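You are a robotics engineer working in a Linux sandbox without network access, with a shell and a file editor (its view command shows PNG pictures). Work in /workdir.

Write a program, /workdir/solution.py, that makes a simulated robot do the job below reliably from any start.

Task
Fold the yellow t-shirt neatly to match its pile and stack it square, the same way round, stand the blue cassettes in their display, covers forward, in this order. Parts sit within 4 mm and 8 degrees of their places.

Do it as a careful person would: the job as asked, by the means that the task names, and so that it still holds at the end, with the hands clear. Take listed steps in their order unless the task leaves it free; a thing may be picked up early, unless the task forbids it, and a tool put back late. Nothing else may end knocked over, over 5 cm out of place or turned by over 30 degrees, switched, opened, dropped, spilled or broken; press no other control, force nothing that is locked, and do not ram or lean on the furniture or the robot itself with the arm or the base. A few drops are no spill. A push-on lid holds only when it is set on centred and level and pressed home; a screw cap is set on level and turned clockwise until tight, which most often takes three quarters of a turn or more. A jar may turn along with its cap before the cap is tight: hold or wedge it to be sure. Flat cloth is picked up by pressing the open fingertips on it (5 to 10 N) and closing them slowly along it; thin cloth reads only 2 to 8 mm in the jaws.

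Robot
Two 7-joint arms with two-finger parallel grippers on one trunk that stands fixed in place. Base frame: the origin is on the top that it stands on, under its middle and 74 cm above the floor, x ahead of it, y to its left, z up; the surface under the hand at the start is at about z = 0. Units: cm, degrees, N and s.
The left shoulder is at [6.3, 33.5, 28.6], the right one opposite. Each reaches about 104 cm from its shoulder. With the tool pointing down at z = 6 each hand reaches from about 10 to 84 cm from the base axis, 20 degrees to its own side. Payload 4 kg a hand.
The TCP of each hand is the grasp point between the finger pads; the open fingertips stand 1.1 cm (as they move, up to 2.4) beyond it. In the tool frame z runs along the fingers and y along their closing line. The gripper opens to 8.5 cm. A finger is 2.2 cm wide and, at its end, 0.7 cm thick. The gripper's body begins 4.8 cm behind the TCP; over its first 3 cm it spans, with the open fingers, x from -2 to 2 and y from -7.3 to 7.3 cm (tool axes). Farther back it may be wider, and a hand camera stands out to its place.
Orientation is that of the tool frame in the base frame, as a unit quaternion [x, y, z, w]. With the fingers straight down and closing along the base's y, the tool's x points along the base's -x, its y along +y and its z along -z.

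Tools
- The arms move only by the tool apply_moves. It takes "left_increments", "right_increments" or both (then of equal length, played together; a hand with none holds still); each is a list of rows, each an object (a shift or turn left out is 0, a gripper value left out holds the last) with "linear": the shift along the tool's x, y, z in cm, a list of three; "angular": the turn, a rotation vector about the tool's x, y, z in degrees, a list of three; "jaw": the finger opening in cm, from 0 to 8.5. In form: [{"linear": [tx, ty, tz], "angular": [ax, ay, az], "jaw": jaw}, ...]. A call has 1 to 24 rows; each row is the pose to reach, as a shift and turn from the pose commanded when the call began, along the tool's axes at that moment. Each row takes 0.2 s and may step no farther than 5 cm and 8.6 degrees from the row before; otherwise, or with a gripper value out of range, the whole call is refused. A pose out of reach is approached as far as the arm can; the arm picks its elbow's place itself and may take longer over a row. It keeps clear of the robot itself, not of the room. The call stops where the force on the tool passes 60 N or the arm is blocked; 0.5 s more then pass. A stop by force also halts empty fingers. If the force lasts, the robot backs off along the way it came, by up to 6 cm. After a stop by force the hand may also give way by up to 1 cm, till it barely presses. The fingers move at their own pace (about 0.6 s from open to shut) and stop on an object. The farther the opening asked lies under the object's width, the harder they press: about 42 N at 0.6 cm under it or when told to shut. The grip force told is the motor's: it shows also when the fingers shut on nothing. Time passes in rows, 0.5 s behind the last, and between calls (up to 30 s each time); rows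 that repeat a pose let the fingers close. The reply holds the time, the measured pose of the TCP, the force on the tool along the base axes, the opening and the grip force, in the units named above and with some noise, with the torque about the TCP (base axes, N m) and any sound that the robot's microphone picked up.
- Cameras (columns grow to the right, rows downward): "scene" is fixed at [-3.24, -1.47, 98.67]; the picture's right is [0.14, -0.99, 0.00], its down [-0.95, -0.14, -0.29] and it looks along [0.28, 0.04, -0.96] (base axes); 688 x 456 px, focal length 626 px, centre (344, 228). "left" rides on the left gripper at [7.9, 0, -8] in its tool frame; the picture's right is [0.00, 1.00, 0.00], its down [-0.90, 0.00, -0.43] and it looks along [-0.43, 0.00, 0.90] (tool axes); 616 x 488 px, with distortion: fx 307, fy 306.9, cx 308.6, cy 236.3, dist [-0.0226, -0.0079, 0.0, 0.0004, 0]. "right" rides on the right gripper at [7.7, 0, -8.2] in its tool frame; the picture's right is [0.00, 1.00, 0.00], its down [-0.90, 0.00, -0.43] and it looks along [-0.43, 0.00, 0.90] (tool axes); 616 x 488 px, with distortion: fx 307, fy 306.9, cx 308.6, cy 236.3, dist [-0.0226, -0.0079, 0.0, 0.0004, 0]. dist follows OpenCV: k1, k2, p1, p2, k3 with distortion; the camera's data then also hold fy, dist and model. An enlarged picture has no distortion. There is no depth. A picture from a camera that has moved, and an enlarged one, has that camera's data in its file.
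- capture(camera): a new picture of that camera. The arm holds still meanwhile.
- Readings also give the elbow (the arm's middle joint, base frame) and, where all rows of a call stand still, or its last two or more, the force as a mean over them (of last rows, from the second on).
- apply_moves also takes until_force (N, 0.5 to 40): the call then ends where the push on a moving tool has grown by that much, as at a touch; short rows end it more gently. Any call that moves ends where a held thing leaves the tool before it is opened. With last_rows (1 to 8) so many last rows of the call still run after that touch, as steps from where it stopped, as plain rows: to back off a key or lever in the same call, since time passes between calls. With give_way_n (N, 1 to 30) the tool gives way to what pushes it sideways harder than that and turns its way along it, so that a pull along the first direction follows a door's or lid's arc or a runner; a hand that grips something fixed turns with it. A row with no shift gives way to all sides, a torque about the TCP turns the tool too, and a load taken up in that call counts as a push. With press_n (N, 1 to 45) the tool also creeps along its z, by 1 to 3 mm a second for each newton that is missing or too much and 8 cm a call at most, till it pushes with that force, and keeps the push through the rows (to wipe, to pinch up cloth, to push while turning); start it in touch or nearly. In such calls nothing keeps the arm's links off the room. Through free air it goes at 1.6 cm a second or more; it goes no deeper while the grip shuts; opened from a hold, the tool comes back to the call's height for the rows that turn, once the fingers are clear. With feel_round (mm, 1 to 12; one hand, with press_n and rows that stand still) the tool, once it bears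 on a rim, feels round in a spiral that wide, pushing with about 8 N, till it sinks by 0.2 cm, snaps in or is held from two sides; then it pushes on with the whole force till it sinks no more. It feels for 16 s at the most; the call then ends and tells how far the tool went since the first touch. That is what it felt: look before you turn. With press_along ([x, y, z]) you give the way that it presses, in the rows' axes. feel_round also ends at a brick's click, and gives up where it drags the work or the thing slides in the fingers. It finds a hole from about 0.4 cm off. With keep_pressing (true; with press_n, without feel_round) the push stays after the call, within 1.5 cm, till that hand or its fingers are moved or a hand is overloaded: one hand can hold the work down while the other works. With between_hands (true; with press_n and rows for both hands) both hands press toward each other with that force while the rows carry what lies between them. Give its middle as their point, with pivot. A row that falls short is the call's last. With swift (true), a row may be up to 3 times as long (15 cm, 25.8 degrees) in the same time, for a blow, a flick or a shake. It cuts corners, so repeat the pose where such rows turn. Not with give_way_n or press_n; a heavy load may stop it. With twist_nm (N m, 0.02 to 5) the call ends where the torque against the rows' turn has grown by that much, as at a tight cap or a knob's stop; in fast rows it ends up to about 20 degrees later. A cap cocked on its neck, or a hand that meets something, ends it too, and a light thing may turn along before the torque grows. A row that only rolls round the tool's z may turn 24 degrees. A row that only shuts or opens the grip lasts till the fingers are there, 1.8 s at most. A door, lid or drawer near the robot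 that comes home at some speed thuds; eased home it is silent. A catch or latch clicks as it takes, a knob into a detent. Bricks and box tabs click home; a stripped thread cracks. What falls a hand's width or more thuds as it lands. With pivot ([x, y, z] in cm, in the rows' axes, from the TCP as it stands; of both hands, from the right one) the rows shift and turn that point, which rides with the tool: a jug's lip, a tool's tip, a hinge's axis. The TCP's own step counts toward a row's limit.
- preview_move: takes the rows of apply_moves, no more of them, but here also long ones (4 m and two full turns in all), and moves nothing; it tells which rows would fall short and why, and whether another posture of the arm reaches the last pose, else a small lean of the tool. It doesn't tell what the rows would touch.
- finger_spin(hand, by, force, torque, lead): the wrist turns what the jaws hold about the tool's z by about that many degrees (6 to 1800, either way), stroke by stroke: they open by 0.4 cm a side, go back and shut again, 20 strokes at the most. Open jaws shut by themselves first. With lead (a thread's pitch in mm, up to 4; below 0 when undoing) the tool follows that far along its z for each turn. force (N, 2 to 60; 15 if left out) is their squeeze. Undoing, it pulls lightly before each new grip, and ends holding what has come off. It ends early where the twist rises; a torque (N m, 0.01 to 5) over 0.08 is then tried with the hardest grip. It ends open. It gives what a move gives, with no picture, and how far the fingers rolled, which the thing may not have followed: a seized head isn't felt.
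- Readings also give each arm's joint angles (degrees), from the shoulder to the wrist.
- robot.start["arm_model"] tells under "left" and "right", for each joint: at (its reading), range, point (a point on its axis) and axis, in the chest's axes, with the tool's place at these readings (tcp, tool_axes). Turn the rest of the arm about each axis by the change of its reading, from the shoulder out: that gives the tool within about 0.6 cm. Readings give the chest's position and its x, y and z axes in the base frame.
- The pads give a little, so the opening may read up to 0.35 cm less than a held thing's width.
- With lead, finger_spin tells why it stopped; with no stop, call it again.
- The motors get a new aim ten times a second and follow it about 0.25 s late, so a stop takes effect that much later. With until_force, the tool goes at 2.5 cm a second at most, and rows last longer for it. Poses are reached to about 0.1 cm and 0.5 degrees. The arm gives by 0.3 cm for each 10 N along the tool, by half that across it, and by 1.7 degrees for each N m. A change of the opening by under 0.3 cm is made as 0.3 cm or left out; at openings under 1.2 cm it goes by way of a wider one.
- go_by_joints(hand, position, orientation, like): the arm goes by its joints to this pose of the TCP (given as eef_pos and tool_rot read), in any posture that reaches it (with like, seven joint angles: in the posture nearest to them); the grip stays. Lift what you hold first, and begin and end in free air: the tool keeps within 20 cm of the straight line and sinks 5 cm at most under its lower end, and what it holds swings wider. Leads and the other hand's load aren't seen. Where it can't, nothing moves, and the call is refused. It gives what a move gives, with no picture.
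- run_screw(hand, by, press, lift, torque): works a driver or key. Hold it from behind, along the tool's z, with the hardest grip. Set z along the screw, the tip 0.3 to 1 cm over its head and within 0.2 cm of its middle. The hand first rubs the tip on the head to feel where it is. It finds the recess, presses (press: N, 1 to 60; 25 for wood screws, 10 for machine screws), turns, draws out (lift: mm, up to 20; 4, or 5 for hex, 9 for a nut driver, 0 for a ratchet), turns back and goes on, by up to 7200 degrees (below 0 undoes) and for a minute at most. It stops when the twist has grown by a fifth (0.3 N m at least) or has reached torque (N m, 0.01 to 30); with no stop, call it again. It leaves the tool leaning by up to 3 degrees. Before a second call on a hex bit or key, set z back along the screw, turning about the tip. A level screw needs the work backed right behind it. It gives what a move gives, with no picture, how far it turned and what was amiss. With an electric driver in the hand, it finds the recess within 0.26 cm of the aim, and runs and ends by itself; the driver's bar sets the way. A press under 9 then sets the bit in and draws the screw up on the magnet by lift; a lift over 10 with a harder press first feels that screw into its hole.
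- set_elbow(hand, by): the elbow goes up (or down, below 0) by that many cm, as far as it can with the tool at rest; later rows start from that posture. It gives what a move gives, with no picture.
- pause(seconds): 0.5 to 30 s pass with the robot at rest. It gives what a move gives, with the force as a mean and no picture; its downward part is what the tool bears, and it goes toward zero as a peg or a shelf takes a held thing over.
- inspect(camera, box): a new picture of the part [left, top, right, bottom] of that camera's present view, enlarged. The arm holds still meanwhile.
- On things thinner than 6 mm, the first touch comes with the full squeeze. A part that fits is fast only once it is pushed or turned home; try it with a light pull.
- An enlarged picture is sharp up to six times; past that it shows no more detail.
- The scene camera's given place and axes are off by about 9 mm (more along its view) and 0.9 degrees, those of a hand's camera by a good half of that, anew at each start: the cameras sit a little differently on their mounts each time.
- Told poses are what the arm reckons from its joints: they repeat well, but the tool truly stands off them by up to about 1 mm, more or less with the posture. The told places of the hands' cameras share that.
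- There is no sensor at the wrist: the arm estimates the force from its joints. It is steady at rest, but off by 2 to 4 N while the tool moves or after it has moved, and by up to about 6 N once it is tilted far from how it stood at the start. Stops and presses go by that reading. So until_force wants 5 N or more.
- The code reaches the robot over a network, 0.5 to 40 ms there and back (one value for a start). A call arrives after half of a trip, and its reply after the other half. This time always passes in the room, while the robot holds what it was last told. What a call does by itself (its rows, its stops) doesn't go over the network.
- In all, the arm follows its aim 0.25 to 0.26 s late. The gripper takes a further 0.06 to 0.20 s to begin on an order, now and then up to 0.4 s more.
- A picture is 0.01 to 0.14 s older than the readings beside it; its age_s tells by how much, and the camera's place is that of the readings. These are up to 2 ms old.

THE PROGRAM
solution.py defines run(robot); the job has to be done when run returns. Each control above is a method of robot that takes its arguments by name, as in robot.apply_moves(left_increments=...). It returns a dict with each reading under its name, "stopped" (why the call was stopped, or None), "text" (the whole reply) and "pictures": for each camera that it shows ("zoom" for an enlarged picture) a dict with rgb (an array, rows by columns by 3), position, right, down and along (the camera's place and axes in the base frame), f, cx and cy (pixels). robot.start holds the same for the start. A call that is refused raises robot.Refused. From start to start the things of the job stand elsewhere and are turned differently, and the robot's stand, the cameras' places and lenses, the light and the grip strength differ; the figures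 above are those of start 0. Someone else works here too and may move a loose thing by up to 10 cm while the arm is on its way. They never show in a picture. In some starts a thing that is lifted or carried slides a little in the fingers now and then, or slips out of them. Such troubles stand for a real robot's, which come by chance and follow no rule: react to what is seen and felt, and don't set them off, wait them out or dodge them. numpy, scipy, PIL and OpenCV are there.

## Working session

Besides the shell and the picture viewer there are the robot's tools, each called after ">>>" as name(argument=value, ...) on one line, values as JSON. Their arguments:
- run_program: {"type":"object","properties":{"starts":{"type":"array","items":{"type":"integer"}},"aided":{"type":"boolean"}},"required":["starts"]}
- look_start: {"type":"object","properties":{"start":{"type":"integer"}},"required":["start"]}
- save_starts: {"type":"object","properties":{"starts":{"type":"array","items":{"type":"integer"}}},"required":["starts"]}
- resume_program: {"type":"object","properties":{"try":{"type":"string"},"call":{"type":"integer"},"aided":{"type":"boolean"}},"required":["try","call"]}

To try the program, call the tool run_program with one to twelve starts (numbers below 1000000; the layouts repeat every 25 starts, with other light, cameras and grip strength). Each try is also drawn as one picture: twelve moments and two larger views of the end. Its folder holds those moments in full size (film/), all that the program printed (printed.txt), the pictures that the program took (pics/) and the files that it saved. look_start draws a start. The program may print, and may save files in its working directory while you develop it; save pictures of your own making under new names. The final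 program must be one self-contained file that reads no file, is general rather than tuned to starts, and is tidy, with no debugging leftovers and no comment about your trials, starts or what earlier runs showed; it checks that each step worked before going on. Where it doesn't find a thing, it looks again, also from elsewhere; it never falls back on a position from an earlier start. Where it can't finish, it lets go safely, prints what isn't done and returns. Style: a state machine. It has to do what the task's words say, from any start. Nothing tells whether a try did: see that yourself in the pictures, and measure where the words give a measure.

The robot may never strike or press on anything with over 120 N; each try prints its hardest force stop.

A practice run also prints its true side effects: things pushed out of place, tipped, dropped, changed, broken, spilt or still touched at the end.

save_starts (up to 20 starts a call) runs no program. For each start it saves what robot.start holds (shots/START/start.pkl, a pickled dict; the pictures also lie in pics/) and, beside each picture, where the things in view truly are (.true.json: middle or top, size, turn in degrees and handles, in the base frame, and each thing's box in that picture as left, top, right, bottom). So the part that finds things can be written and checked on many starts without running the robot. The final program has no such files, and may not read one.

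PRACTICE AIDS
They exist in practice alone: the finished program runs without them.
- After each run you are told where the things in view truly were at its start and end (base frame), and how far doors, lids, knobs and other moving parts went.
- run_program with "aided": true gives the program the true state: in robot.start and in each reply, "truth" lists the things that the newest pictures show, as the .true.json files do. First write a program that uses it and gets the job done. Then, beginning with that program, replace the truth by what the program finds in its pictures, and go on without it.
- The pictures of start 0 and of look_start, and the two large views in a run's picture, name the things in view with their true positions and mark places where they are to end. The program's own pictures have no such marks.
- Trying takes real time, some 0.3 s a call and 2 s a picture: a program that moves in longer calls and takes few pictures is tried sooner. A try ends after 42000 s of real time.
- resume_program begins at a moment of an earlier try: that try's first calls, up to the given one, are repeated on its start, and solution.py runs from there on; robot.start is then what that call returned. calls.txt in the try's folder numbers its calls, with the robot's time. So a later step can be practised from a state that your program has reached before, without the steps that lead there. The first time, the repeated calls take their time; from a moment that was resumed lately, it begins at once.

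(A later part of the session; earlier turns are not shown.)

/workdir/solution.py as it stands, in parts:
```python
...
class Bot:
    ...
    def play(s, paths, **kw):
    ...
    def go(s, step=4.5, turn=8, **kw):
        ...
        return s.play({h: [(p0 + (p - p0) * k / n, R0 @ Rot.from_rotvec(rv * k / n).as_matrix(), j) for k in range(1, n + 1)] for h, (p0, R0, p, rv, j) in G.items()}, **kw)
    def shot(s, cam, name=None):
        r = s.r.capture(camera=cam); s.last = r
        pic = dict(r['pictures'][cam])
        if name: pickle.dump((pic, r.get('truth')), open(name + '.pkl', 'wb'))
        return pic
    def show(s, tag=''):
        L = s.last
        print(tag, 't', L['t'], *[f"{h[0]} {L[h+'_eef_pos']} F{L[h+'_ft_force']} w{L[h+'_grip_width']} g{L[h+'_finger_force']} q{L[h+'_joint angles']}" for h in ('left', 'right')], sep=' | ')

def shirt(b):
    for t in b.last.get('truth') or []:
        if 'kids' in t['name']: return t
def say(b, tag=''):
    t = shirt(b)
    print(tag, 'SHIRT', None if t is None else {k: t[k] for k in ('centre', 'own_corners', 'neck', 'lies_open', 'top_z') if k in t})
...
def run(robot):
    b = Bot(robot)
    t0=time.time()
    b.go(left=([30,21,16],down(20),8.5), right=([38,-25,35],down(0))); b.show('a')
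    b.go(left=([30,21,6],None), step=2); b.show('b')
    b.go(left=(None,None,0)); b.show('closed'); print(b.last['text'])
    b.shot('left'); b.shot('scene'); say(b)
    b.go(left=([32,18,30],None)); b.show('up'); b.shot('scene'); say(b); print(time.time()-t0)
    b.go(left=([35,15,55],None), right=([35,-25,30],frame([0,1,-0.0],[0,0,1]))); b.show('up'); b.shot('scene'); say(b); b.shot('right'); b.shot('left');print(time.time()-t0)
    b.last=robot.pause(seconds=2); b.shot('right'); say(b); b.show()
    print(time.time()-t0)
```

>>> run_program(starts=[0,1], aided=true)

```text
start 0: the program ran to its end; ended at 45 s after 30 calls; force stops 0; side effects: none; picture: runs/006_start0/film.png
truly, at the start (base frame, cm): yellow kids t-shirt middle [29.3, 20.9, 3.2], its own corners (two of the hem, then the upper outer ends) [[21.4, 20.5, 0.1], [28.6, 21.4, 0.1], [34.2, 11.1, 0.1], [23.8, 28.6, 0.1]], the middle of its top edge [37.7, 18.7, 0.5], 20% lying open; stepped cassette stand middle [24.7, -18.5, 4.4], turned 90.0 degrees; blue album cassette middle [41.7, -25.3, 4.4], turned 179.0 degrees; blue album cassette middle [41.7, -20.9, 4.4], turned -179.0 degrees; blue album cassette middle [41.8, -16.5, 4.4], turned 180.0 degrees; blue album cassette middle [41.8, -12.1, 4.4], turned 179.0 degrees; white tape board middle [31.9, -18.6, 0.5], turned 90.0 degrees
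truly, at the end (base frame, cm): yellow kids t-shirt middle [29.3, 20.9, 3.2], its own corners (two of the hem, then the upper outer ends) [[21.4, 20.5, 0.1], [28.6, 21.4, 0.1], [34.2, 11.1, 0.1], [23.8, 28.6, 0.1]], the middle of its top edge [37.7, 18.7, 0.5], 20% lying open; stepped cassette stand middle [24.7, -18.5, 4.4], turned 90.0 degrees; blue album cassette middle [41.7, -25.3, 4.4], turned 179.0 degrees; blue album cassette middle [41.7, -20.9, 4.4], turned -179.0 degrees; blue album cassette middle [41.8, -16.5, 4.4], turned 180.0 degrees; blue album cassette middle [41.8, -12.1, 4.4], turned 179.0 degrees; white tape board middle [31.9, -18.6, 0.5], turned 90.0 degrees
2]
  off left 15.96 12.5 None
  off right 23.98 0.2 None
low | t | 11.6 | real 43 | l [29.0, 27.0, 17.7, 307.2, 12.5, -0.1] F[-0.4, 0.2, 0.9] w4.0 g0 q[47, 10, 28, 126, 3, 56, -148] | r [34.9, -3.1, 22.3, -251.0, 0.1, -0.2] F[-0.5, -1.2, 0.0] w4.03 g0 q[176, -46, 94, 101, 47, 80, -162]
pressed | t | 12.9 | real 46 | l [29.0, 27.1, 16.8, 307.1, 12.5, 0.1] F[0.0, 0.1, 0.0] w4.0 g0 q[47, 11, 28, 127, 2, 54, -147] | r [35.0, -3.1, 21.3, -251.2, -0.4, -0.3] F[-1.4, -1.5, 0.0] w4.03 g0 q[175, -46, 94, 102, 48, 78, -162]
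closed | t | 15.5 | real 55 | l [28.8, 27.3, 15.8, 307.2, 12.6, -0.1] F[0.1, 0.8, 0.5] w0.0 g34 q[46, 12, 28, 128, 2, 52, -146] | r [35.1, -3.1, 21.2, -251.2, -0.5, -0.3] F[-0.3, -0.5, 0.0] w0.0 g34 q[175, -49, 92, 102, 50, 80, -165]
  off left 33.42 36.9 None
  off right 26.25 18.8 None
up | t | 16.4 | real 61 | l [27.9, 27.8, 15.0, 306.9, 14.4, 0.1] F[0.5, -0.3, 0.3] w0.0 g33 q[47, 13, 28, 130, 3, 50, -147] | r [35.1, -3.1, 21.2, -251.2, -0.5, -0.3] F[-0.2, -0.6, 0.1] w0.0 g33 q[175, -49, 92, 102, 50, 80, -165]
 SHIRT {'centre': [29.3, 20.9, 3.2], 'top_z': 11.1, 'own_corners': [[21.4, 20.5, 0.1], [28.6, 21.4, 0.1], [34.2, 11.1, 0.1], [23.8, 28.6, 0.1]], 'lies_open': 0.2, 'neck': [37.7, 18.7, 0.5]}
spread | t | 34.0 | real 136 | l [33.0, 46.1, 47.4, 270.0, -0.1, 0.1] F[-0.5, -0.6, -0.9] w0.0 g34 q[38, -4, 59, 78, 3, 104, -68] | r [33.0, -14.0, 47.4, -270.3, -0.0, -0.2] F[0.1, -1.0, -0.9] w0.0 g34 q[144, -16, 87, 74, 16, 106, -143]
 SHIRT {'centre': [29.3, 20.9, 3.2], 'top_z': 11.1, 'own_corners': [[21.4, 20.5, 0.1], [28.6, 21.4, 0.1], [34.2, 11.1, 0.1], [23.8, 28.6, 0.1]], 'lies_open': 0.2, 'neck': [37.7, 18.7, 0.5]}
laid | t | 40.5 | real 178 | l [59.9, 46.3, 4.3, 270.0, 0.0, 0.0] F[-0.1, 0.2, -0.1] w0.0 g34 q[10, 56, 46, 83, -44, 60, -44] | r [60.0, -12.4, 4.5, -270.3, -0.0, -0.2] F[-0.5, -0.3, -0.5] w0.0 g34 q[44, 59, 48, 78, -45, 63, -81]
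 SHIRT {'centre': [29.3, 20.9, 3.2], 'top_z': 11.1, 'own_corners': [[21.4, 20.5, 0.1], [28.6, 21.4, 0.1], [34.2, 11.1, 0.1], [23.8, 28.6, 0.1]], 'lies_open': 0.2, 'neck': [37.7, 18.7, 0.5]}
clear | t | 45.1 | real 199 | l [36.1, 30.1, 42.0, 200.0, 25.4, 0.1] F[0.4, -0.1, 0.7] w8.51 g0 q[71, -22, 28, 106, 33, 83, -64] | r [45.0, -20.0, 30.1, -270.3, -0.0, -0.2] F[-1.1, -1.1, -0.6] w8.48 g0 q[64, 23, 66, 92, -21, 79, -86]
 SHIRT {'centre': [29.3, 20.9, 3.2], 'top_z': 11.1, 'own_corners': [[21.4, 20.5, 0.1], [28.6, 21.4, 0.1], [34.2, 11.1, 0.1], [23.8, 28.6, 0.1]], 'lies_open': 0.2, 'neck': [37.7, 18.7, 0.5]}

start 1: the program ran to its end; ended at 44 s after 30 calls; force stops 0; side effects: none; picture: runs/006_start1/film.png
truly, at the start (base frame, cm): yellow kids t-shirt middle [28.7, 19.1, 3.2], its own corners (two of the hem, then the upper outer ends) [[36.6, 19.5, 0.1], [29.4, 18.6, 0.1], [23.8, 28.9, 0.1], [34.2, 11.4, 0.1]], the middle of its top edge [20.3, 21.3, 0.5], 20% lying open; stepped cassette stand middle [23.4, -19.7, 4.4], turned 87.0 degrees; blue album cassette middle [40.1, -27.1, 4.4], turned 176.0 degrees; blue album cassette middle [40.3, -22.7, 4.4], turned 178.0 degrees; blue album cassette middle [40.5, -18.3, 4.4], turned 177.0 degrees; blue album cassette middle [40.7, -13.9, 4.4], turned 176.0 degrees; white tape board middle [30.6, -20.1, 0.5], turned 87.0 degrees; pink polishing cloth middle [13.8, -53.6, 1.8], its own corners [[14.8, -64.8, 0.1], [13.1, -55.4, 0.1], [4.8, -47.8, 0.1], [23.6, -52.1, 0.1]], 32% lying open
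truly, at the end (base frame, cm): yellow kids t-shirt middle [28.7, 19.1, 3.2], its own corners (two of the hem, then the upper outer ends) [[36.6, 19.5, 0.1], [29.4, 18.6, 0.1], [23.8, 28.9, 0.1], [34.2, 11.4, 0.1]], the middle of its top edge [20.3, 21.3, 0.5], 20% lying open; stepped cassette stand middle [23.4, -19.7, 4.4], turned 87.0 degrees; blue album cassette middle [40.1, -27.1, 4.4], turned 176.0 degrees; blue album cassette middle [40.3, -22.7, 4.4], turned 178.0 degrees; blue album cassette middle [40.5, -18.3, 4.4], turned 177.0 degrees; blue album cassette middle [40.7, -13.9, 4.4], turned 176.0 degrees; white tape board middle [30.6, -20.1, 0.5], turned 87.0 degrees
44]
  off left 15.09 12.0 None
  off right 23.12 0.1 None
low | t | 10.7 | real 38 | l [29.5, 26.4, 17.1, 295.2, 13.0, -0.2] F[-0.2, -0.2, 0.9] w4.09 g0 q[49, 11, 27, 126, 5, 54, -140] | r [35.1, -3.1, 22.1, -233.1, -0.1, -0.1] F[1.7, 1.3, -0.4] w4.03 g0 q[176, -46, 94, 101, 47, 79, -143]
pressed | t | 12.0 | real 41 | l [29.4, 26.6, 16.5, 295.2, 13.0, -0.2] F[-0.1, -0.8, 0.5] w4.09 g0 q[48, 12, 27, 127, 4, 52, -140] | r [35.3, -3.0, 21.1, -233.2, -0.4, -0.6] F[0.3, -0.5, -0.5] w4.03 g0 q[175, -46, 95, 102, 48, 77, -144]
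closed | t | 14.8 | real 50 | l [29.3, 26.7, 15.6, 294.7, 13.0, -0.3] F[0.9, -0.5, 0.5] w0.0 g30 q[48, 13, 27, 128, 4, 50, -139] | r [35.4, -3.1, 20.8, -233.2, -0.4, -0.6] F[0.1, 0.0, -1.1] w0.0 g31 q[175, -46, 95, 102, 48, 77, -144]
  off left 33.63 25.1 None
  off right 26.68 36.8 None
up | t | 15.6 | real 56 | l [28.5, 27.0, 14.8, 295.1, 14.8, 0.1] F[-0.2, -0.6, 0.9] w0.0 g30 q[49, 14, 27, 130, 5, 49, -141] | r [35.4, -3.1, 20.8, -233.2, -0.4, -0.6] F[0.2, 0.0, -1.2] w0.0 g30 q[175, -46, 95, 102, 48, 77, -144]
 SHIRT {'centre': [28.7, 19.1, 3.2], 'top_z': 11.1, 'own_corners': [[36.6, 19.5, 0.1], [29.4, 18.6, 0.1], [23.8, 28.9, 0.1], [34.2, 11.4, 0.1]], 'lies_open': 0.2, 'neck': [20.3, 21.3, 0.5]}
spread | t | 33.0 | real 123 | l [33.1, 46.0, 47.4, 270.2, 0.2, 0.1] F[-0.1, 0.8, -0.5] w0.0 g30 q[37, -4, 58, 78, 4, 104, -68] | r [33.0, -14.0, 47.4, -270.0, -0.2, 0.0] F[1.2, -1.0, -1.2] w0.0 g31 q[144, -16, 86, 74, 16, 106, -143]
 SHIRT {'centre': [28.7, 19.1, 3.2], 'top_z': 11.1, 'own_corners': [[36.6, 19.5, 0.1], [29.4, 18.6, 0.1], [23.8, 28.9, 0.1], [34.2, 11.4, 0.1]], 'lies_open': 0.2, 'neck': [20.3, 21.3, 0.5]}
laid | t | 39.5 | real 162 | l [60.0, 46.2, 4.3, 270.2, -0.2, -0.0] F[1.1, -0.1, 0.2] w0.0 g30 q[10, 56, 46, 83, -44, 60, -45] | r [60.0, -12.4, 4.4, -270.0, -0.2, -0.1] F[0.0, -0.1, -1.4] w0.0 g31 q[44, 58, 47, 78, -45, 63, -80]
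 SHIRT {'centre': [28.7, 19.1, 3.2], 'top_z': 11.1, 'own_corners': [[36.6, 19.5, 0.1], [29.4, 18.6, 0.1], [23.8, 28.9, 0.1], [34.2, 11.4, 0.1]], 'lies_open': 0.2, 'neck': [20.3, 21.3, 0.5]}
clear | t | 44.2 | real 185 | l [36.1, 30.0, 42.0, 200.1, 25.1, 0.3] F[0.8, 0.6, -1.7] w8.51 g0 q[73, -22, 29, 106, 33, 83, -65] | r [44.9, -20.0, 30.0, -270.1, -0.2, 0.0] F[0.2, 1.4, 0.3] w8.51 g0 q[64, 22, 66, 92, -21, 79, -86]
 SHIRT {'centre': [28.7, 19.1, 3.2], 'top_z': 11.1, 'own_corners': [[36.6, 19.5, 0.1], [29.4, 18.6, 0.1], [23.8, 28.9, 0.1], [34.2, 11.4, 0.1]], 'lies_open': 0.2, 'neck': [20.3, 21.3, 0.5]}
```

```bash
cd /workdir; tail -3 dev/load.txt; ls runs; dev/last.sh 006_start0
```

```text
06:56:34 0.07 0.02 0.00 2/133 1438
06:57:34 0.02 0.01 0.00 3/133 1441
06:58:34 0.01 0.00 0.00 2/131 1445
002_start1
004_start0
005_start0
006_start0
006_start1
turned | t | 8.8 | real 31 | l [34.9, 25.0, 25.0, 307.0, 0.1, -0.1] F[0.2, 0.0, -0.7] w8.51 g0 q[41, 3, 27, 115, -1, 62, -140] | r [35.0, -8.0, 25.0, -251.0, 0.1, 0.2] F[0.3, -1.0, -0.3] w8.51 g0 q[171, -23, 116, 103, 22, 68, -133]
  off left 9.89 14.9 None
  off right 16.6 0.2 None
above | t | 10.7 | real 38 | l [30.3, 26.6, 20.7, 307.1, 10.1, 0.1] F[0.4, -0.3, 0.9] w4.0 g0 q[44, 6, 25, 122, 4, 61, -148] | r [34.8, -3.1, 22.4, -251.0, 0.1, -0.2] F[0.5, -1.4, -0.3] w4.03 g0 q[176, -46, 94, 101, 47, 80, -162]
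  off left 15.96 12.5 None
  off right 23.98 0.2 None
low | t | 11.6 | real 43 | l [29.0, 27.0, 17.7, 307.2, 12.5, -0.1] F[-0.4, 0.2, 0.9] w4.0 g0 q[47, 10, 28, 126, 3, 56, -148] | r [34.9, -3.1, 22.3, -251.0, 0.1, -0.2] F[-0.5, -1.2, 0.0] w4.03 g0 q[176, -46, 94, 101, 47, 80, -162]
pressed | t | 12.9 | real 46 | l [29.0, 27.1, 16.8, 307.1, 12.5, 0.1] F[0.0, 0.1, 0.0] w4.0 g0 q[47, 11, 28, 127, 2, 54, -147] | r [35.0, -3.1, 21.3, -251.2, -0.4, -0.3] F[-1.4, -1.5, 0.0] w4.03 g0 q[175, -46, 94, 102, 48, 78, -162]
closed | t | 15.5 | real 55 | l [28.8, 27.3, 15.8, 307.2, 12.6, -0.1] F[0.1, 0.8, 0.5] w0.0 g34 q[46, 12, 28, 128, 2, 52, -146] | r [35.1, -3.1, 21.2, -251.2, -0.5, -0.3] F[-0.3, -0.5, 0.0] w0.0 g34 q[175, -49, 92, 102, 50, 80, -165]
  off left 33.42 36.9 None
  off right 26.25 18.8 None
up | t | 16.4 | real 61 | l [27.9, 27.8, 15.0, 306.9, 14.4, 0.1] F[0.5, -0.3, 0.3] w0.0 g33 q[47, 13, 28, 130, 3, 50, -147] | r [35.1, -3.1, 21.2, -251.2, -0.5, -0.3] F[-0.2, -0.6, 0.1] w0.0 g33 q[175, -49, 92, 102, 50, 80, -165]
 SHIRT {'centre': [29.3, 20.9, 3.2], 'top_z': 11.1, 'own_corners': [[21.4, 20.5, 0.1], [28.6, 21.4, 0.1], [34.2, 11.1, 0.1], [23.8, 28.6, 0.1]], 'lies_open': 0.2, 'neck': [37.7, 18.7, 0.5]}
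spread | t | 34.0 | real 136 | l [33.0, 46.1, 47.4, 270.0, -0.1, 0.1] F[-0.5, -0.6, -0.9] w0.0 g34 q[38, -4, 59, 78, 3, 104, -68] | r [33.0, -14.0, 47.4, -270.3, -0.0, -0.2] F[0.1, -1.0, -0.9] w0.0 g34 q[144, -16, 87, 74, 16, 106, -143]
 SHIRT {'centre': [29.3, 20.9, 3.2], 'top_z': 11.1, 'own_corners': [[21.4, 20.5, 0.1], [28.6, 21.4, 0.1], [34.2, 11.1, 0.1], [23.8, 28.6, 0.1]], 'lies_open': 0.2, 'neck': [37.7, 18.7, 0.5]}
laid | t | 40.5 | real 178 | l [59.9, 46.3, 4.3, 270.0, 0.0, 0.0] F[-0.1, 0.2, -0.1] w0.0 g34 q[10, 56, 46, 83, -44, 60, -44] | r [60.0, -12.4, 4.5, -270.3, -0.0, -0.2] F[-0.5, -0.3, -0.5] w0.0 g34 q[44, 59, 48, 78, -45, 63, -81]
 SHIRT {'centre': [29.3, 20.9, 3.2], 'top_z': 11.1, 'own_corners': [[21.4, 20.5, 0.1], [28.6, 21.4, 0.1], [34.2, 11.1, 0.1], [23.8, 28.6, 0.1]], 'lies_open': 0.2, 'neck': [37.7, 18.7, 0.5]}
clear | t | 45.1 | real 199 | l [36.1, 30.1, 42.0, 200.0, 25.4, 0.1] F[0.4, -0.1, 0.7] w8.51 g0 q[71, -22, 28, 106, 33, 83, -64] | r [45.0, -20.0, 30.1, -270.3, -0.0, -0.2] F[-1.1, -1.1, -0.6] w8.48 g0 q[64, 23, 66, 92, -21, 79, -86]
 SHIRT {'centre': [29.3, 20.9, 3.2], 'top_z': 11.1, 'own_corners': [[21.4, 20.5, 0.1], [28.6, 21.4, 0.1], [34.2, 11.1, 0.1], [23.8, 28.6, 0.1]], 'lies_open': 0.2, 'neck': [37.7, 18.7, 0.5]}
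```

```bash
cd /workdir && python3 - <<'E'
s=open('dev/lib1.py').read()
s=s.replace("if 'press_n' not in kw: print('  off', h, round(e, 2), round(a, 1), s.last['stopped'])","""if 'press_n' not in kw: print('  off', h, round(e, 2), round(a, 1), s.last['stopped'], notes(s.last))
                    if e > 3 and not kw and not s.last['stopped']: raise RuntimeError('fell short')""")
s=s.replace("    def shot(s, cam","""    def posture(s, h, w):
        az = ang(w[:2] - np.array([6, 33 if h == 'left' else -33]))
        like = [-az, 20, 0, 100, 0, 60, 180 + az - w[3]] if h == 'left' else [az, 20, 0, 100, 0, 60, 180 - az + w[3]]
        s.last.update(s.r.go_by_joints(hand=h, position=w[:3].tolist(), orientation=Rot.from_matrix(orient(*w[3:])).as_quat().tolist(), like=like))
        s.at[h] = w.copy(); s.at[h] = s.measured(h)
    def shot(s, cam""")
s+='''
def notes(r):
    return [l for l in r['text'].split('\\n') if not l.startswith(('left_', 'right_', 'chest', 't:', 'left joints allow', 'right joints allow'))]
'''
open('dev/lib1.py','w').write(s)
s=open('dev/e3.py').read()
s=s.replace("b.go(left=P(35, 25, 25, yl, 0), right=P(35, -8, 25, yr, 0)); b.show('turned')","b.posture('left', P(35, 25, 25, yl, 0)); b.posture('right', P(35, -8, 25, yr, 0)); b.show('turned')")
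s=s.replace("b.show('closed')","b.show('closed'); print(notes(b.last))")
open('dev/e3.py','w').write(s)
E
cat dev/lib1.py dev/e3.py > solution.py
```

```text
(no output)
```

>>> run_program(starts=[0,1], aided=true)

```text
start 0: the program crashed; ended at 34 s after 6 calls; force stops 0; side effects: kids tee is still touched; picture: runs/007_start0/film.png
truly, at the start (base frame, cm): yellow kids t-shirt middle [29.3, 20.9, 3.2], its own corners (two of the hem, then the upper outer ends) [[21.4, 20.5, 0.1], [28.6, 21.4, 0.1], [34.2, 11.1, 0.1], [23.8, 28.6, 0.1]], the middle of its top edge [37.7, 18.7, 0.5], 20% lying open; stepped cassette stand middle [24.7, -18.5, 4.4], turned 90.0 degrees; blue album cassette middle [41.7, -25.3, 4.4], turned 179.0 degrees; blue album cassette middle [41.7, -20.9, 4.4], turned -179.0 degrees; blue album cassette middle [41.8, -16.5, 4.4], turned 180.0 degrees; blue album cassette middle [41.8, -12.1, 4.4], turned 179.0 degrees; white tape board middle [31.9, -18.6, 0.5], turned 90.0 degrees
truly, at the end (base frame, cm): yellow kids t-shirt middle [29.3, 21.0, 3.1], its own corners (two of the hem, then the upper outer ends) [[21.4, 20.5, 0.1], [28.6, 21.4, 0.1], [34.2, 11.1, 0.1], [23.8, 28.6, 0.1]], the middle of its top edge [37.7, 18.7, 0.5], 20% lying open; stepped cassette stand middle [24.7, -18.5, 4.4], turned 90.0 degrees; blue album cassette middle [41.7, -25.3, 4.4], turned 179.0 degrees; blue album cassette middle [41.7, -20.9, 4.4], turned -179.0 degrees; blue album cassette middle [41.8, -16.5, 4.4], turned 180.0 degrees; blue album cassette middle [41.8, -12.1, 4.4], turned 179.0 degrees; folded yellow t-shirt middle [28.6, 55.1, 1.9], turned 81.0 degrees; black shirt board middle [29.0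, 54.4, 0.5], turned 83.0 degrees; folded yellow t-shirt middle [29.6, 54.8, 4.0], turned 84.0 degrees; white tape board middle [31.9, -18.6, 0.5], turned 90.0 degrees
turned | t | 27.7 | real 71 | l [35.0, 25.0, 25.0, 307.0, 0.2, 0.1] F[0.6, -0.3, -0.2] w8.51 g0 q[3, 4, -13, 114, 1, 62, -143] | r [35.0, -8.0, 24.9, -250.9, 0.1, -0.1] F[-0.8, -0.8, -0.6] w8.51 g0 q[38, 14, -3, 102, 1, 64, -112]
  off right 1.8 0.2 None ['right hand out of reach, approached as far as the arm can: row 5 (row 5: the arm would meet the other arm; short by 1.8 cm and 0.0 degrees)']
above | t | 29.4 | real 77 | l [23.3, 28.9, 14.2, 307.1, 24.8, -0.2] F[0.4, 0.6, -0.6] w4.0 g0 q[14, 18, -19, 130, 16, 57, -172] | r [34.1, 9.8, 15.3, -251.0, 0.2, 0.0] F[-0.4, 0.2, 0.3] w4.03 g0 q[53, 36, -6, 86, 4, 58, -131]
  off right 3.56 0.3 None ['right hand out of reach, approached as far as the arm can: row 3 (row 3: the arm would meet the other arm; short by 3.6 cm and 0.0 degrees)']
Traceback (most recent call last):
  File "solution.py", line 102, in run
    b.go(left=tip(*pl, 0.8, yl, 25), right=tip(*pr, 0.8, yr, 0)); b.show('low')
    ~~~~^^^^^^^^^^^^^^^^^^^^^^^^^^^^^^^^^^^^^^^^^^^^^^^^^^^^^^^^
  File "solution.py", line 58, in go
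    return s.play(paths, **kw)
           ~~~~~~^^^^^^^^^^^^^
  File "solution.py", line 43, in play
    if e > 3 and not kw and not s.last['stopped']: raise RuntimeError('fell short')
                                                   ^^^^^^^^^^^^^^^^^^^^^^^^^^^^^^^^
RuntimeError: fell short

start 1: the program crashed; ended at 30 s after 6 calls; force stops 0; side effects: none; picture: runs/007_start1/film.png
truly, at the start (base frame, cm): yellow kids t-shirt middle [28.7, 19.1, 3.2], its own corners (two of the hem, then the upper outer ends) [[36.6, 19.5, 0.1], [29.4, 18.6, 0.1], [23.8, 28.9, 0.1], [34.2, 11.4, 0.1]], the middle of its top edge [20.3, 21.3, 0.5], 20% lying open; stepped cassette stand middle [23.4, -19.7, 4.4], turned 87.0 degrees; blue album cassette middle [40.1, -27.1, 4.4], turned 176.0 degrees; blue album cassette middle [40.3, -22.7, 4.4], turned 178.0 degrees; blue album cassette middle [40.5, -18.3, 4.4], turned 177.0 degrees; blue album cassette middle [40.7, -13.9, 4.4], turned 176.0 degrees; white tape board middle [30.6, -20.1, 0.5], turned 87.0 degrees; pink polishing cloth middle [13.8, -53.6, 1.8], its own corners [[14.8, -64.8, 0.1], [13.1, -55.4, 0.1], [4.8, -47.8, 0.1], [23.6, -52.1, 0.1]], 32% lying open
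truly, at the end (base frame, cm): yellow kids t-shirt middle [28.7, 19.1, 3.2], its own corners (two of the hem, then the upper outer ends) [[36.6, 19.5, 0.1], [29.4, 18.6, 0.1], [23.8, 28.9, 0.1], [34.2, 11.4, 0.1]], the middle of its top edge [20.3, 21.3, 0.5], 20% lying open; stepped cassette stand middle [23.4, -19.7, 4.4], turned 87.0 degrees; blue album cassette middle [40.5, -18.3, 4.4], turned 177.0 degrees; blue album cassette middle [40.7, -13.9, 4.4], turned 176.0 degrees; folded yellow t-shirt middle [30.9, 56.0, 1.9], turned 74.0 degrees; folded yellow t-shirt middle [31.9, 55.9, 4.0], turned 77.0 degrees; black shirt board middle [31.3, 55.6, 0.5], turned 75.0 degrees; white tape board middle [30.6, -20.1, 0.5], turned 87.0 degrees
turned | t | 26.6 | real 66 | l [35.0, 25.0, 25.0, 294.9, -0.2, -0.1] F[1.4, 0.5, -0.3] w8.51 g0 q[7, 3, -8, 114, 0, 62, -130] | r [35.0, -8.0, 25.0, -233.1, -0.1, 0.1] F[0.1, 0.3, -0.3] w8.51 g0 q[42, 14, 2, 102, -1, 65, -93]
  off right 1.15 0.1 None ['right hand out of reach, approached as far as the arm can: row 5 (row 5: the arm would meet the other arm; short by 1.2 cm and 0.0 degrees)']
above | t | 28.3 | real 72 | l [24.4, 27.6, 14.1, 295.2, 25.3, 0.1] F[0.2, -0.2, 1.6] w4.03 g0 q[21, 19, -19, 130, 20, 58, -169] | r [35.4, 9.2, 14.9, -233.1, 0.1, 0.1] F[0.2, 0.3, 0.5] w4.03 g0 q[54, 36, -2, 86, 1, 58, -109]
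  off left 7.45 0.3 None ['right hand out of reach, approached as far as the arm can: row 1 (row 1: the arm would meet the other arm; short by 2.2 cm and 0.0 degrees)']
Traceback (most recent call last):
  File "solution.py", line 102, in run
    b.go(left=tip(*pl, 0.8, yl, 25), right=tip(*pr, 0.8, yr, 0)); b.show('low')
    ~~~~^^^^^^^^^^^^^^^^^^^^^^^^^^^^^^^^^^^^^^^^^^^^^^^^^^^^^^^^
  File "solution.py", line 58, in go
    return s.play(paths, **kw)
           ~~~~~~^^^^^^^^^^^^^
  File "solution.py", line 43, in play
    if e > 3 and not kw and not s.last['stopped']: raise RuntimeError('fell short')
                                                   ^^^^^^^^^^^^^^^^^^^^^^^^^^^^^^^^
RuntimeError: fell short
```

```bash
cd /workdir; dev/last.sh 007_start0 5 0.55 4 0 | head -12;  dev/last.sh 007_start1 5 0.55 4 1 | head -8
```

```text
turned | t | 27.7 | real 71 | l [35.0, 25.0, 25.0, 307.0, 0.2, 0.1] F[0.6, -0.3, -0.2] w8.51 g0 q[3, 4, -13, 114, 1, 62, -143] | r [35.0, -8.0, 24.9, -250.9, 0.1, -0.1] F[-0.8, -0.8, -0.6] w8.51 g0 q[38, 14, -3, 102, 1, 64, -112]
  off right 1.8 0.2 None ['right hand out of reach, approached as far as the arm can: row 5 (row 5: the arm would meet the other arm; short by 1.8 cm and 0.0 degrees)']
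above | t | 29.4 | real 77 | l [23.3, 28.9, 14.2, 307.1, 24.8, -0.2] F[0.4, 0.6, -0.6] w4.0 g0 q[14, 18, -19, 130, 16, 57, -172] | r [34.1, 9.8, 15.3, -251.0, 0.2, 0.0] F[-0.4, 0.2, 0.3] w4.03 g0 q[53, 36, -6, 86, 4, 58, -131]
  off right 3.56 0.3 None ['right hand out of reach, approached as far as the arm can: row 3 (row 3: the arm would meet the other arm; short by 3.6 cm and 0.0 degrees)']
Traceback (most recent call last):
  File "solution.py", line 102, in run
    b.go(left=tip(*pl, 0.8, yl, 25), right=tip(*pr, 0.8, yr, 0)); b.show('low')
    ~~~~^^^^^^^^^^^^^^^^^^^^^^^^^^^^^^^^^^^^^^^^^^^^^^^^^^^^^^^^
turned | t | 26.6 | real 66 | l [35.0, 25.0, 25.0, 294.9, -0.2, -0.1] F[1.4, 0.5, -0.3] w8.51 g0 q[7, 3, -8, 114, 0, 62, -130] | r [35.0, -8.0, 25.0, -233.1, -0.1, 0.1] F[0.1, 0.3, -0.3] w8.51 g0 q[42, 14, 2, 102, -1, 65, -93]
  off right 1.15 0.1 None ['right hand out of reach, approached as far as the arm can: row 5 (row 5: the arm would meet the other arm; short by 1.2 cm and 0.0 degrees)']
above | t | 28.3 | real 72 | l [24.4, 27.6, 14.1, 295.2, 25.3, 0.1] F[0.2, -0.2, 1.6] w4.03 g0 q[21, 19, -19, 130, 20, 58, -169] | r [35.4, 9.2, 14.9, -233.1, 0.1, 0.1] F[0.2, 0.3, 0.5] w4.03 g0 q[54, 36, -2, 86, 1, 58, -109]
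  off left 7.45 0.3 None ['right hand out of reach, approached as far as the arm can: row 1 (row 1: the arm would meet the other arm; short by 2.2 cm and 0.0 degrees)']
Traceback (most recent call last):
```

```bash
cd /workdir && cat > dev/e3.py <<'E'
def pinch(b, h, p, yaw, pitch, op=4.0):
    b.go(**{h: [tip(*p, 12, yaw, pitch), tip(*p, 0.6, yaw, pitch)]}, jaw=op, step=[4.8, 3.5]); b.show('low')
    b.play({h: [(b.at[h], None)] * 3}, press_n=7); b.show('pressed')
    b.shot(h)
    b.play({h: [(b.at[h], j) for j in (op * .75, op * .5, op * .25, 0)]}, press_n=7); b.show('closed'); print(notes(b.last))
    b.shot(h)

def run(robot):
    b = Bot(robot)
    A = shirt(b)['centre'][1] > 20
    if A: pl, pr, yl, yr = np.array([22.6, 29.8]), np.array([34.0, 11.4]), 307, -251
    else: pl, pr, yl, yr = np.array([24.0, 28.6]), np.array([35.4, 10.2]), 295, -233
    b.posture('left', P(33, 38, 25, yl, 0)); b.posture('right', P(35, -8, 25, yr, 0)); b.show('turned')
    pinch(b, 'right', pr, yr, 0)
    b.go(right=[tip(pr[0], pr[1] - 2, 4, yr, 0), tip(pr[0] + 1, pr[1] - 11, 9, yr, 0)], step=3.5); b.show('pulled')
    b.shot('scene'); say(b)
    pinch(b, 'left', pl, yl, 25)
    b.go(left=[tip(pl[0] + 2, pl[1], 10, yl, 20), tip(33, 36, 42, 270, 0)], right=[b.at['right'], tip(33, -2, 42, -270, 0)]); b.show('up')
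    b.shot('scene'); b.shot('left'); b.shot('right'); say(b)
    if b.last['left_grip_width'] < 0.05 or b.last['right_grip_width'] < 0.05: return
    b.go(left=tip(33, 46, 42, 270, 0), right=tip(33, -12, 42, -270, 0), until_force=5, step=0.5); b.show('spread')
    b.shot('scene'); b.shot('left'); b.shot('right'); say(b)
    t = shirt(b); L = 42 - min(c[2] for c in t['own_corners'][:2]) + 1
    hw = (b.at['left'][1] - b.at['right'][1]) / 2 - 0.7
    way = [(24, L + 2), (20, L - 4), (27, L - 12), (14 + L - 2, 5), (14 + L, 2)]
    b.go(left=[tip(x, 17 + hw, z, 270, 0) for x, z in way], right=[tip(x, 17 - hw, z, -270, 0) for x, z in way], step=[4, 4, 3.5, 3.5, 3]); b.show('laid')
    b.shot('scene'); say(b)
    b.go(left=b.at['left'] + P(0, 0, 0.1), right=b.at['right'] + P(0, 0, 0.1), jaw=4)
    b.go(left=[b.at['left'] + P(0, 0, 10), P(36, 25, 40, 200, 25)], right=[b.at['right'] + P(0, 0, 10), P(45, -20, 30, -270, 0)], jaw=8.5); b.show('clear')
    b.shot('left', 'flat'); b.shot('scene', 'flats'); say(b)
E
cat dev/lib1.py dev/e3.py > solution.py
```

```text
(no output)
```

>>> run_program(starts=[0,1], aided=true)

```text
start 0: the program ran to its end; ended at 55 s after 28 calls; force stops 0; side effects: none; picture: runs/008_start0/film.png
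truly, at the start (base frame, cm): yellow kids t-shirt middle [29.3, 20.9, 3.2], its own corners (two of the hem, then the upper outer ends) [[21.4, 20.5, 0.1], [28.6, 21.4, 0.1], [34.2, 11.1, 0.1], [23.8, 28.6, 0.1]], the middle of its top edge [37.7, 18.7, 0.5], 20% lying open; stepped cassette stand middle [24.7, -18.5, 4.4], turned 90.0 degrees; blue album cassette middle [41.7, -25.3, 4.4], turned 179.0 degrees; blue album cassette middle [41.7, -20.9, 4.4], turned -179.0 degrees; blue album cassette middle [41.8, -16.5, 4.4], turned 180.0 degrees; blue album cassette middle [41.8, -12.1, 4.4], turned 179.0 degrees; white tape board middle [31.9, -18.6, 0.5], turned 90.0 degrees
truly, at the end (base frame, cm): yellow kids t-shirt middle [34.7, 11.6, 0.9], its own corners (two of the hem, then the upper outer ends) [[22.6, 28.0, 0.3], [20.8, -0.3, 0.5], [39.1, -10.2, 2.5], [48.3, 29.7, 1.8]], the middle of its top edge [33.2, 11.9, 0.2], 57% lying open; stepped cassette stand middle [24.7, -18.5, 4.4], turned 90.0 degrees; blue album cassette middle [41.7, -25.3, 4.4], turned 179.0 degrees; blue album cassette middle [41.7, -20.9, 4.4], turned -179.0 degrees; blue album cassette middle [41.8, -16.5, 4.4], turned 180.0 degrees; blue album cassette middle [41.8, -12.1, 4.4], turned 179.0 degrees; white tape board middle [31.9, -18.6, 0.5], turned 90.0 degrees
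9 g42 q[29, -7, 30, 88, 4, 99, -89] | r [32.9, -2.0, 44.3, -269.9, 0.0, -0.2] F[-0.3, -0.2, -0.3] w0.45 g31 q[49, 14, 0, 65, 0, 101, -139]
 SHIRT {'centre': [32.5, 16.4, 31.9], 'top_z': 43.8, 'own_corners': [[31.9, 25.9, 12.4], [33.0, 11.4, 18.1], [32.8, -2.3, 42.7], [33.0, 34.1, 43.3]], 'lies_open': 0.27, 'neck': [41.5, 14.1, 31.7]}
  off left 3.23 0.2 stopped in row 16 (left hand): the force on the tool changed by as much as was asked; the commanded pose now lies on the row's line, as far along as the tool got ["stopped in row 16 (left hand): the force on the tool changed by as much as was asked; the commanded pose now lies on the row's line, as far along as the tool got"]
  off right 3.28 0.4 stopped in row 16 (left hand): the force on the tool changed by as much as was asked; the commanded pose now lies on the row's line, as far along as the tool got ["stopped in row 16 (left hand): the force on the tool changed by as much as was asked; the commanded pose now lies on the row's line, as far along as the tool got"]
  stopped stopped in row 16 (left hand): the force on the tool changed by as much as was asked; the commanded pose now lies on the row's line, as far along as the tool got
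spread | t | 46.5 | real 603 | l [33.1, 42.8, 44.1, 269.8, -0.1, -0.2] F[-0.5, -4.7, -0.9] w0.29 g42 q[23, -5, 38, 86, 3, 98, -74] | r [32.9, -8.7, 44.5, -269.8, -0.4, -0.2] F[-1.2, 3.6, -0.7] w0.45 g31 q[43, 7, 2, 74, 0, 99, -131]
 SHIRT {'centre': [32.5, 16.0, 35.4], 'top_z': 44.6, 'own_corners': [[32.2, 29.5, 16.5], [31.8, 0.7, 17.3], [32.9, -9.0, 42.8], [33.1, 40.8, 43.2]], 'lies_open': 0.13, 'neck': [33.6, 16.0, 35.0]}
  off right 0.41 0.5 None []
laid | t | 50.8 | real 706 | l [40.5, 42.2, 4.5, 269.8, 0.3, 0.2] F[-0.9, -2.4, 0.4] w0.29 g42 q[8, 35, 31, 124, -36, 30, -39] | r [40.6, -8.5, 4.4, -270.1, 0.5, -0.0] F[0.0, 1.6, -0.3] w0.45 g31 q[35, 38, -1, 110, 2, 33, -127]
 SHIRT {'centre': [34.3, 15.9, 1.5], 'top_z': 4.7, 'own_corners': [[22.5, 28.0, 0.5], [21.4, 0.1, 0.3], [40.5, -8.8, 2.7], [40.6, 40.2, 3.6]], 'lies_open': 0.52, 'neck': [34.4, 16.4, 0.2]}
clear | t | 55.3 | real 752 | l [36.0, 25.1, 40.1, 199.9, 25.2, -0.0] F[-0.3, -0.4, 1.1] w8.48 g0 q[63, -15, 20, 107, 28, 77, -67] | r [44.9, -20.1, 30.0, -270.0, 0.2, 0.0] F[-0.4, 0.5, 0.2] w8.51 g0 q[21, 15, 3, 91, 0, 75, -108]
 SHIRT {'centre': [34.7, 11.6, 0.9], 'top_z': 3.6, 'own_corners': [[22.6, 28.0, 0.3], [20.8, -0.3, 0.5], [39.1, -10.2, 2.5], [48.3, 29.7, 1.8]], 'lies_open': 0.57, 'neck': [33.2, 11.9, 0.2]}

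start 1: the program ran to its end; ended at 46 s after 18 calls; force stops 0; side effects: kids tee is still touched; picture: runs/008_start1/film.png
truly, at the start (base frame, cm): yellow kids t-shirt middle [28.7, 19.1, 3.2], its own corners (two of the hem, then the upper outer ends) [[36.6, 19.5, 0.1], [29.4, 18.6, 0.1], [23.8, 28.9, 0.1], [34.2, 11.4, 0.1]], the middle of its top edge [20.3, 21.3, 0.5], 20% lying open; stepped cassette stand middle [23.4, -19.7, 4.4], turned 87.0 degrees; blue album cassette middle [40.1, -27.1, 4.4], turned 176.0 degrees; blue album cassette middle [40.3, -22.7, 4.4], turned 178.0 degrees; blue album cassette middle [40.5, -18.3, 4.4], turned 177.0 degrees; blue album cassette middle [40.7, -13.9, 4.4], turned 176.0 degrees; white tape board middle [30.6, -20.1, 0.5], turned 87.0 degrees; pink polishing cloth middle [13.8, -53.6, 1.8], its own corners [[14.8, -64.8, 0.1], [13.1, -55.4, 0.1], [4.8, -47.8, 0.1], [23.6, -52.1, 0.1]], 32% lying open
truly, at the end (base frame, cm): yellow kids t-shirt middle [32.9, 0.0, 17.5], its own corners (two of the hem, then the upper outer ends) [[34.6, -1.1, 11.3], [36.0, 4.6, 0.2], [31.4, -2.7, 0.1], [32.9, -0.1, 43.0]], the middle of its top edge [27.6, 1.8, 18.8], 13% lying open; stepped cassette stand middle [23.4, -19.7, 4.4], turned 87.0 degrees; blue album cassette middle [40.1, -27.1, 4.4], turned 176.0 degrees; blue album cassette middle [40.3, -22.7, 4.4], turned 178.0 degrees; blue album cassette middle [40.5, -18.3, 4.4], turned 177.0 degrees; blue album cassette middle [40.7, -13.9, 4.4], turned 176.0 degrees
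turned | t | 25.2 | real 63 | l [33.0, 38.0, 25.0, 295.0, 0.1, 0.1] F[1.2, -0.3, -0.8] w8.51 g0 q[-18, 0, -7, 118, 0, 62, -104] | r [35.0, -8.0, 25.0, -232.9, 0.3, 0.0] F[0.0, 0.6, 0.7] w8.51 g0 q[41, 14, 0, 102, 0, 65, -94]
low | t | 27.6 | real 75 | l [33.0, 38.0, 25.0, 295.0, 0.1, 0.1] F[1.2, -0.3, -0.8] w8.51 g0 q[-18, 0, -7, 118, 0, 62, -104] | r [35.4, 10.3, 3.0, -232.9, -0.2, -0.2] F[0.3, 1.5, 0.4] w4.03 g0 q[55, 47, 0, 90, 0, 42, -109]
pressed | t | 28.7 | real 94 | l [33.0, 38.0, 25.0, 295.0, 0.1, 0.1] F[1.2, -0.2, -0.8] w8.51 g0 q[-18, 0, -7, 118, 0, 62, -104] | r [35.4, 10.3, 2.4, -232.9, -0.3, -0.3] F[-0.4, -0.6, 5.1] w4.09 g1 q[55, 48, 0, 90, 0, 42, -109]
closed | t | 31.4 | real 176 | l [33.0, 38.0, 25.0, 295.0, 0.1, 0.1] F[1.2, -0.3, -0.9] w8.51 g0 q[-18, 0, -7, 118, 0, 62, -104] | r [35.5, 10.4, 2.5, -232.9, -0.4, -0.3] F[0.8, -0.7, 7.5] w0.26 g41 q[55, 48, 0, 90, 0, 42, -108]
[]
  off right 0.47 0.4 None []
pulled | t | 33.0 | real 226 | l [33.0, 38.0, 25.0, 295.1, 0.1, 0.1] F[1.3, -0.4, -0.9] w8.51 g0 q[-18, 0, -7, 118, 0, 62, -104] | r [36.3, -1.0, 11.0, -233.4, 0.0, 0.3] F[1.1, -0.6, -1.2] w0.26 g40 q[46, 32, 0, 104, 0, 45, -100]
 SHIRT {'centre': [30.3, 13.4, 3.2], 'top_z': 10.5, 'own_corners': [[36.9, 19.7, 0.2], [30.4, 17.0, 0.1], [21.6, 24.5, 0.1], [35.3, 0.4, 9.6]], 'lies_open': 0.26, 'neck': [21.7, 13.2, 0.3]}
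low | t | 35.5 | real 281 | l [24.4, 27.7, 2.7, 294.7, 25.1, -0.2] F[-1.8, -0.4, 1.3] w3.99 g0 q[42, 38, 10, 136, 14, 30, -162] | r [36.3, -0.9, 10.9, -233.4, 0.2, 0.3] F[0.8, -0.9, -0.9] w0.26 g41 q[46, 32, 0, 104, 0, 45, -100]
pressed | t | 36.6 | real 308 | l [24.3, 27.8, 2.5, 294.8, 24.8, 0.0] F[-1.1, -2.5, 5.8] w3.99 g0 q[43, 38, 10, 136, 14, 28, -162] | r [36.3, -0.9, 10.9, -233.4, 0.2, 0.3] F[0.8, -0.8, -0.9] w0.26 g41 q[46, 32, 0, 104, 0, 45, -100]
closed | t | 43.0 | real 444 | l [24.3, 27.8, 2.6, 294.8, 24.6, 0.1] F[-0.5, -2.7, 6.4] w0.0 g32 q[43, 38, 10, 136, 14, 28, -162] | r [36.3, -0.9, 10.9, -233.4, 0.2, 0.3] F[0.9, -0.8, -1.0] w0.26 g41 q[46, 32, 0, 104, 0, 45, -100]
[]
up | t | 45.9 | real 507 | l [33.2, 35.9, 44.2, 270.2, 0.2, -0.4] F[-0.3, 0.3, 0.4] w0.0 g33 q[27, -6, 28, 87, 3, 99, -88] | r [32.9, -1.9, 44.5, -269.8, 0.4, -0.2] F[0.6, 0.8, -0.6] w0.26 g41 q[54, 14, 8, 65, -2, 101, -137]
 SHIRT {'centre': [32.9, 0.0, 17.5], 'top_z': 44.0, 'own_corners': [[34.6, -1.1, 11.3], [36.0, 4.6, 0.2], [31.4, -2.7, 0.1], [32.9, -0.1, 43.0]], 'lies_open': 0.13, 'neck': [27.6, 1.8, 18.8]}
```

```bash
cd /workdir; dev/last.sh 008_start0 5 0.55 4 0 | head -13;  dev/last.sh 008_start1 5 0.55 4 1 | head -13
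```

```text
turned | t | 26.4 | real 75 | l [33.0, 38.0, 25.0, 306.7, -0.1, 0.1] F[0.5, 0.0, -0.3] w8.51 g0 q[-20, 0, -9, 118, 0, 62, -116] | r [35.0, -8.0, 25.0, -250.9, 0.0, 0.0] F[-1.1, -1.4, 0.2] w8.51 g0 q[37, 14, -4, 102, 1, 65, -113]
low | t | 28.7 | real 91 | l [33.0, 38.0, 25.0, 306.7, -0.1, 0.1] F[0.6, -0.1, -0.3] w8.51 g0 q[-20, 0, -9, 118, 0, 62, -116] | r [34.0, 11.4, 3.0, -251.0, 0.0, 0.3] F[-0.4, -0.7, 0.1] w3.97 g0 q[55, 48, -4, 89, 4, 43, -132]
pressed | t | 29.8 | real 124 | l [33.0, 38.0, 25.0, 306.7, -0.1, 0.1] F[0.6, -0.1, -0.3] w8.51 g0 q[-20, 0, -9, 118, 0, 62, -116] | r [34.1, 11.5, 2.5, -251.1, -0.1, -0.2] F[-0.1, -1.0, 5.6] w4.0 g1 q[55, 48, -4, 89, 4, 42, -132]
closed | t | 32.2 | real 220 | l [33.0, 38.0, 25.0, 306.7, -0.1, 0.1] F[0.6, -0.1, -0.3] w8.51 g0 q[-20, 0, -9, 118, 0, 62, -116] | r [34.2, 11.6, 2.7, -251.2, -0.1, -0.3] F[0.0, -1.9, 8.3] w0.45 g32 q[55, 48, -4, 89, 4, 42, -132]
[]
  off right 0.46 0.5 None []
pulled | t | 33.8 | real 268 | l [33.0, 38.0, 24.9, 306.7, -0.1, 0.1] F[0.6, -0.1, -0.4] w8.51 g0 q[-20, 0, -9, 118, 0, 62, -116] | r [34.8, 0.3, 11.0, -251.0, -0.1, 0.5] F[-0.8, -0.7, -0.2] w0.45 g31 q[46, 32, -4, 104, 3, 45, -122]
 SHIRT {'centre': [30.0, 15.6, 3.3], 'top_z': 10.5, 'own_corners': [[21.4, 20.0, 0.2], [29.4, 15.5, 0.1], [34.9, 0.0, 9.3], [23.9, 28.6, 0.1]], 'lies_open': 0.28, 'neck': [38.8, 16.6, 0.6]}
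low | t | 36.2 | real 344 | l [23.2, 29.0, 2.8, 307.4, 25.2, -0.4] F[-0.5, 0.3, 0.2] w3.97 g0 q[37, 38, 11, 136, 7, 30, -162] | r [34.9, 0.3, 11.0, -251.0, -0.0, 0.6] F[-0.2, -0.7, -0.9] w0.45 g31 q[46, 32, -4, 103, 3, 45, -123]
pressed | t | 37.4 | real 380 | l [23.1, 29.1, 2.6, 307.1, 24.9, -0.4] F[0.9, -1.3, 8.5] w4.0 g1 q[37, 38, 11, 137, 7, 29, -162] | r [34.9, 0.3, 11.0, -251.0, -0.0, 0.6] F[-0.3, -0.7, -0.9] w0.45 g31 q[46, 32, -4, 103, 3, 45, -123]
closed | t | 39.6 | real 440 | l [23.1, 29.1, 2.8, 307.3, 25.1, -0.2] F[-0.8, -1.0, 8.4] w0.29 g42 q[38, 37, 11, 137, 7, 29, -162] | r [34.9, 0.3, 11.0, -251.0, -0.0, 0.6] F[-0.2, -0.7, -0.9] w0.45 g32 q[46, 32, -4, 103, 3, 45, -123]
[]
up | t | 42.5 | real 523 | l [33.0, 35.8, 44.2, 269.8, 0.3, -0.0] F[-0.8, -0.6, -1.5] w0.29 g42 q[29, -7, 30, 88, 4, 99, -89] | r [32.9, -2.0, 44.3, -269.9, 0.0, -0.2] F[-0.3, -0.2, -0.3] w0.45 g31 q[49, 14, 0, 65, 0, 101, -139]
turned | t | 25.2 | real 63 | l [33.0, 38.0, 25.0, 295.0, 0.1, 0.1] F[1.2, -0.3, -0.8] w8.51 g0 q[-18, 0, -7, 118, 0, 62, -104] | r [35.0, -8.0, 25.0, -232.9, 0.3, 0.0] F[0.0, 0.6, 0.7] w8.51 g0 q[41, 14, 0, 102, 0, 65, -94]
low | t | 27.6 | real 75 | l [33.0, 38.0, 25.0, 295.0, 0.1, 0.1] F[1.2, -0.3, -0.8] w8.51 g0 q[-18, 0, -7, 118, 0, 62, -104] | r [35.4, 10.3, 3.0, -232.9, -0.2, -0.2] F[0.3, 1.5, 0.4] w4.03 g0 q[55, 47, 0, 90, 0, 42, -109]
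pressed | t | 28.7 | real 94 | l [33.0, 38.0, 25.0, 295.0, 0.1, 0.1] F[1.2, -0.2, -0.8] w8.51 g0 q[-18, 0, -7, 118, 0, 62, -104] | r [35.4, 10.3, 2.4, -232.9, -0.3, -0.3] F[-0.4, -0.6, 5.1] w4.09 g1 q[55, 48, 0, 90, 0, 42, -109]
closed | t | 31.4 | real 176 | l [33.0, 38.0, 25.0, 295.0, 0.1, 0.1] F[1.2, -0.3, -0.9] w8.51 g0 q[-18, 0, -7, 118, 0, 62, -104] | r [35.5, 10.4, 2.5, -232.9, -0.4, -0.3] F[0.8, -0.7, 7.5] w0.26 g41 q[55, 48, 0, 90, 0, 42, -108]
[]
  off right 0.47 0.4 None []
pulled | t | 33.0 | real 226 | l [33.0, 38.0, 25.0, 295.1, 0.1, 0.1] F[1.3, -0.4, -0.9] w8.51 g0 q[-18, 0, -7, 118, 0, 62, -104] | r [36.3, -1.0, 11.0, -233.4, 0.0, 0.3] F[1.1, -0.6, -1.2] w0.26 g40 q[46, 32, 0, 104, 0, 45, -100]
 SHIRT {'centre': [30.3, 13.4, 3.2], 'top_z': 10.5, 'own_corners': [[36.9, 19.7, 0.2], [30.4, 17.0, 0.1], [21.6, 24.5, 0.1], [35.3, 0.4, 9.6]], 'lies_open': 0.26, 'neck': [21.7, 13.2, 0.3]}
low | t | 35.5 | real 281 | l [24.4, 27.7, 2.7, 294.7, 25.1, -0.2] F[-1.8, -0.4, 1.3] w3.99 g0 q[42, 38, 10, 136, 14, 30, -162] | r [36.3, -0.9, 10.9, -233.4, 0.2, 0.3] F[0.8, -0.9, -0.9] w0.26 g41 q[46, 32, 0, 104, 0, 45, -100]
pressed | t | 36.6 | real 308 | l [24.3, 27.8, 2.5, 294.8, 24.8, 0.0] F[-1.1, -2.5, 5.8] w3.99 g0 q[43, 38, 10, 136, 14, 28, -162] | r [36.3, -0.9, 10.9, -233.4, 0.2, 0.3] F[0.8, -0.8, -0.9] w0.26 g41 q[46, 32, 0, 104, 0, 45, -100]
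closed | t | 43.0 | real 444 | l [24.3, 27.8, 2.6, 294.8, 24.6, 0.1] F[-0.5, -2.7, 6.4] w0.0 g32 q[43, 38, 10, 136, 14, 28, -162] | r [36.3, -0.9, 10.9, -233.4, 0.2, 0.3] F[0.9, -0.8, -1.0] w0.26 g41 q[46, 32, 0, 104, 0, 45, -100]
[]
up | t | 45.9 | real 507 | l [33.2, 35.9, 44.2, 270.2, 0.2, -0.4] F[-0.3, 0.3, 0.4] w0.0 g33 q[27, -6, 28, 87, 3, 99, -88] | r [32.9, -1.9, 44.5, -269.8, 0.4, -0.2] F[0.6, 0.8, -0.6] w0.26 g41 q[54, 14, 8, 65, -2, 101, -137]
```

```bash
cd /workdir && W=10 dev/last.sh 008_start0 5 0.58 4 0 >/dev/null
```

```text
(no output)
```

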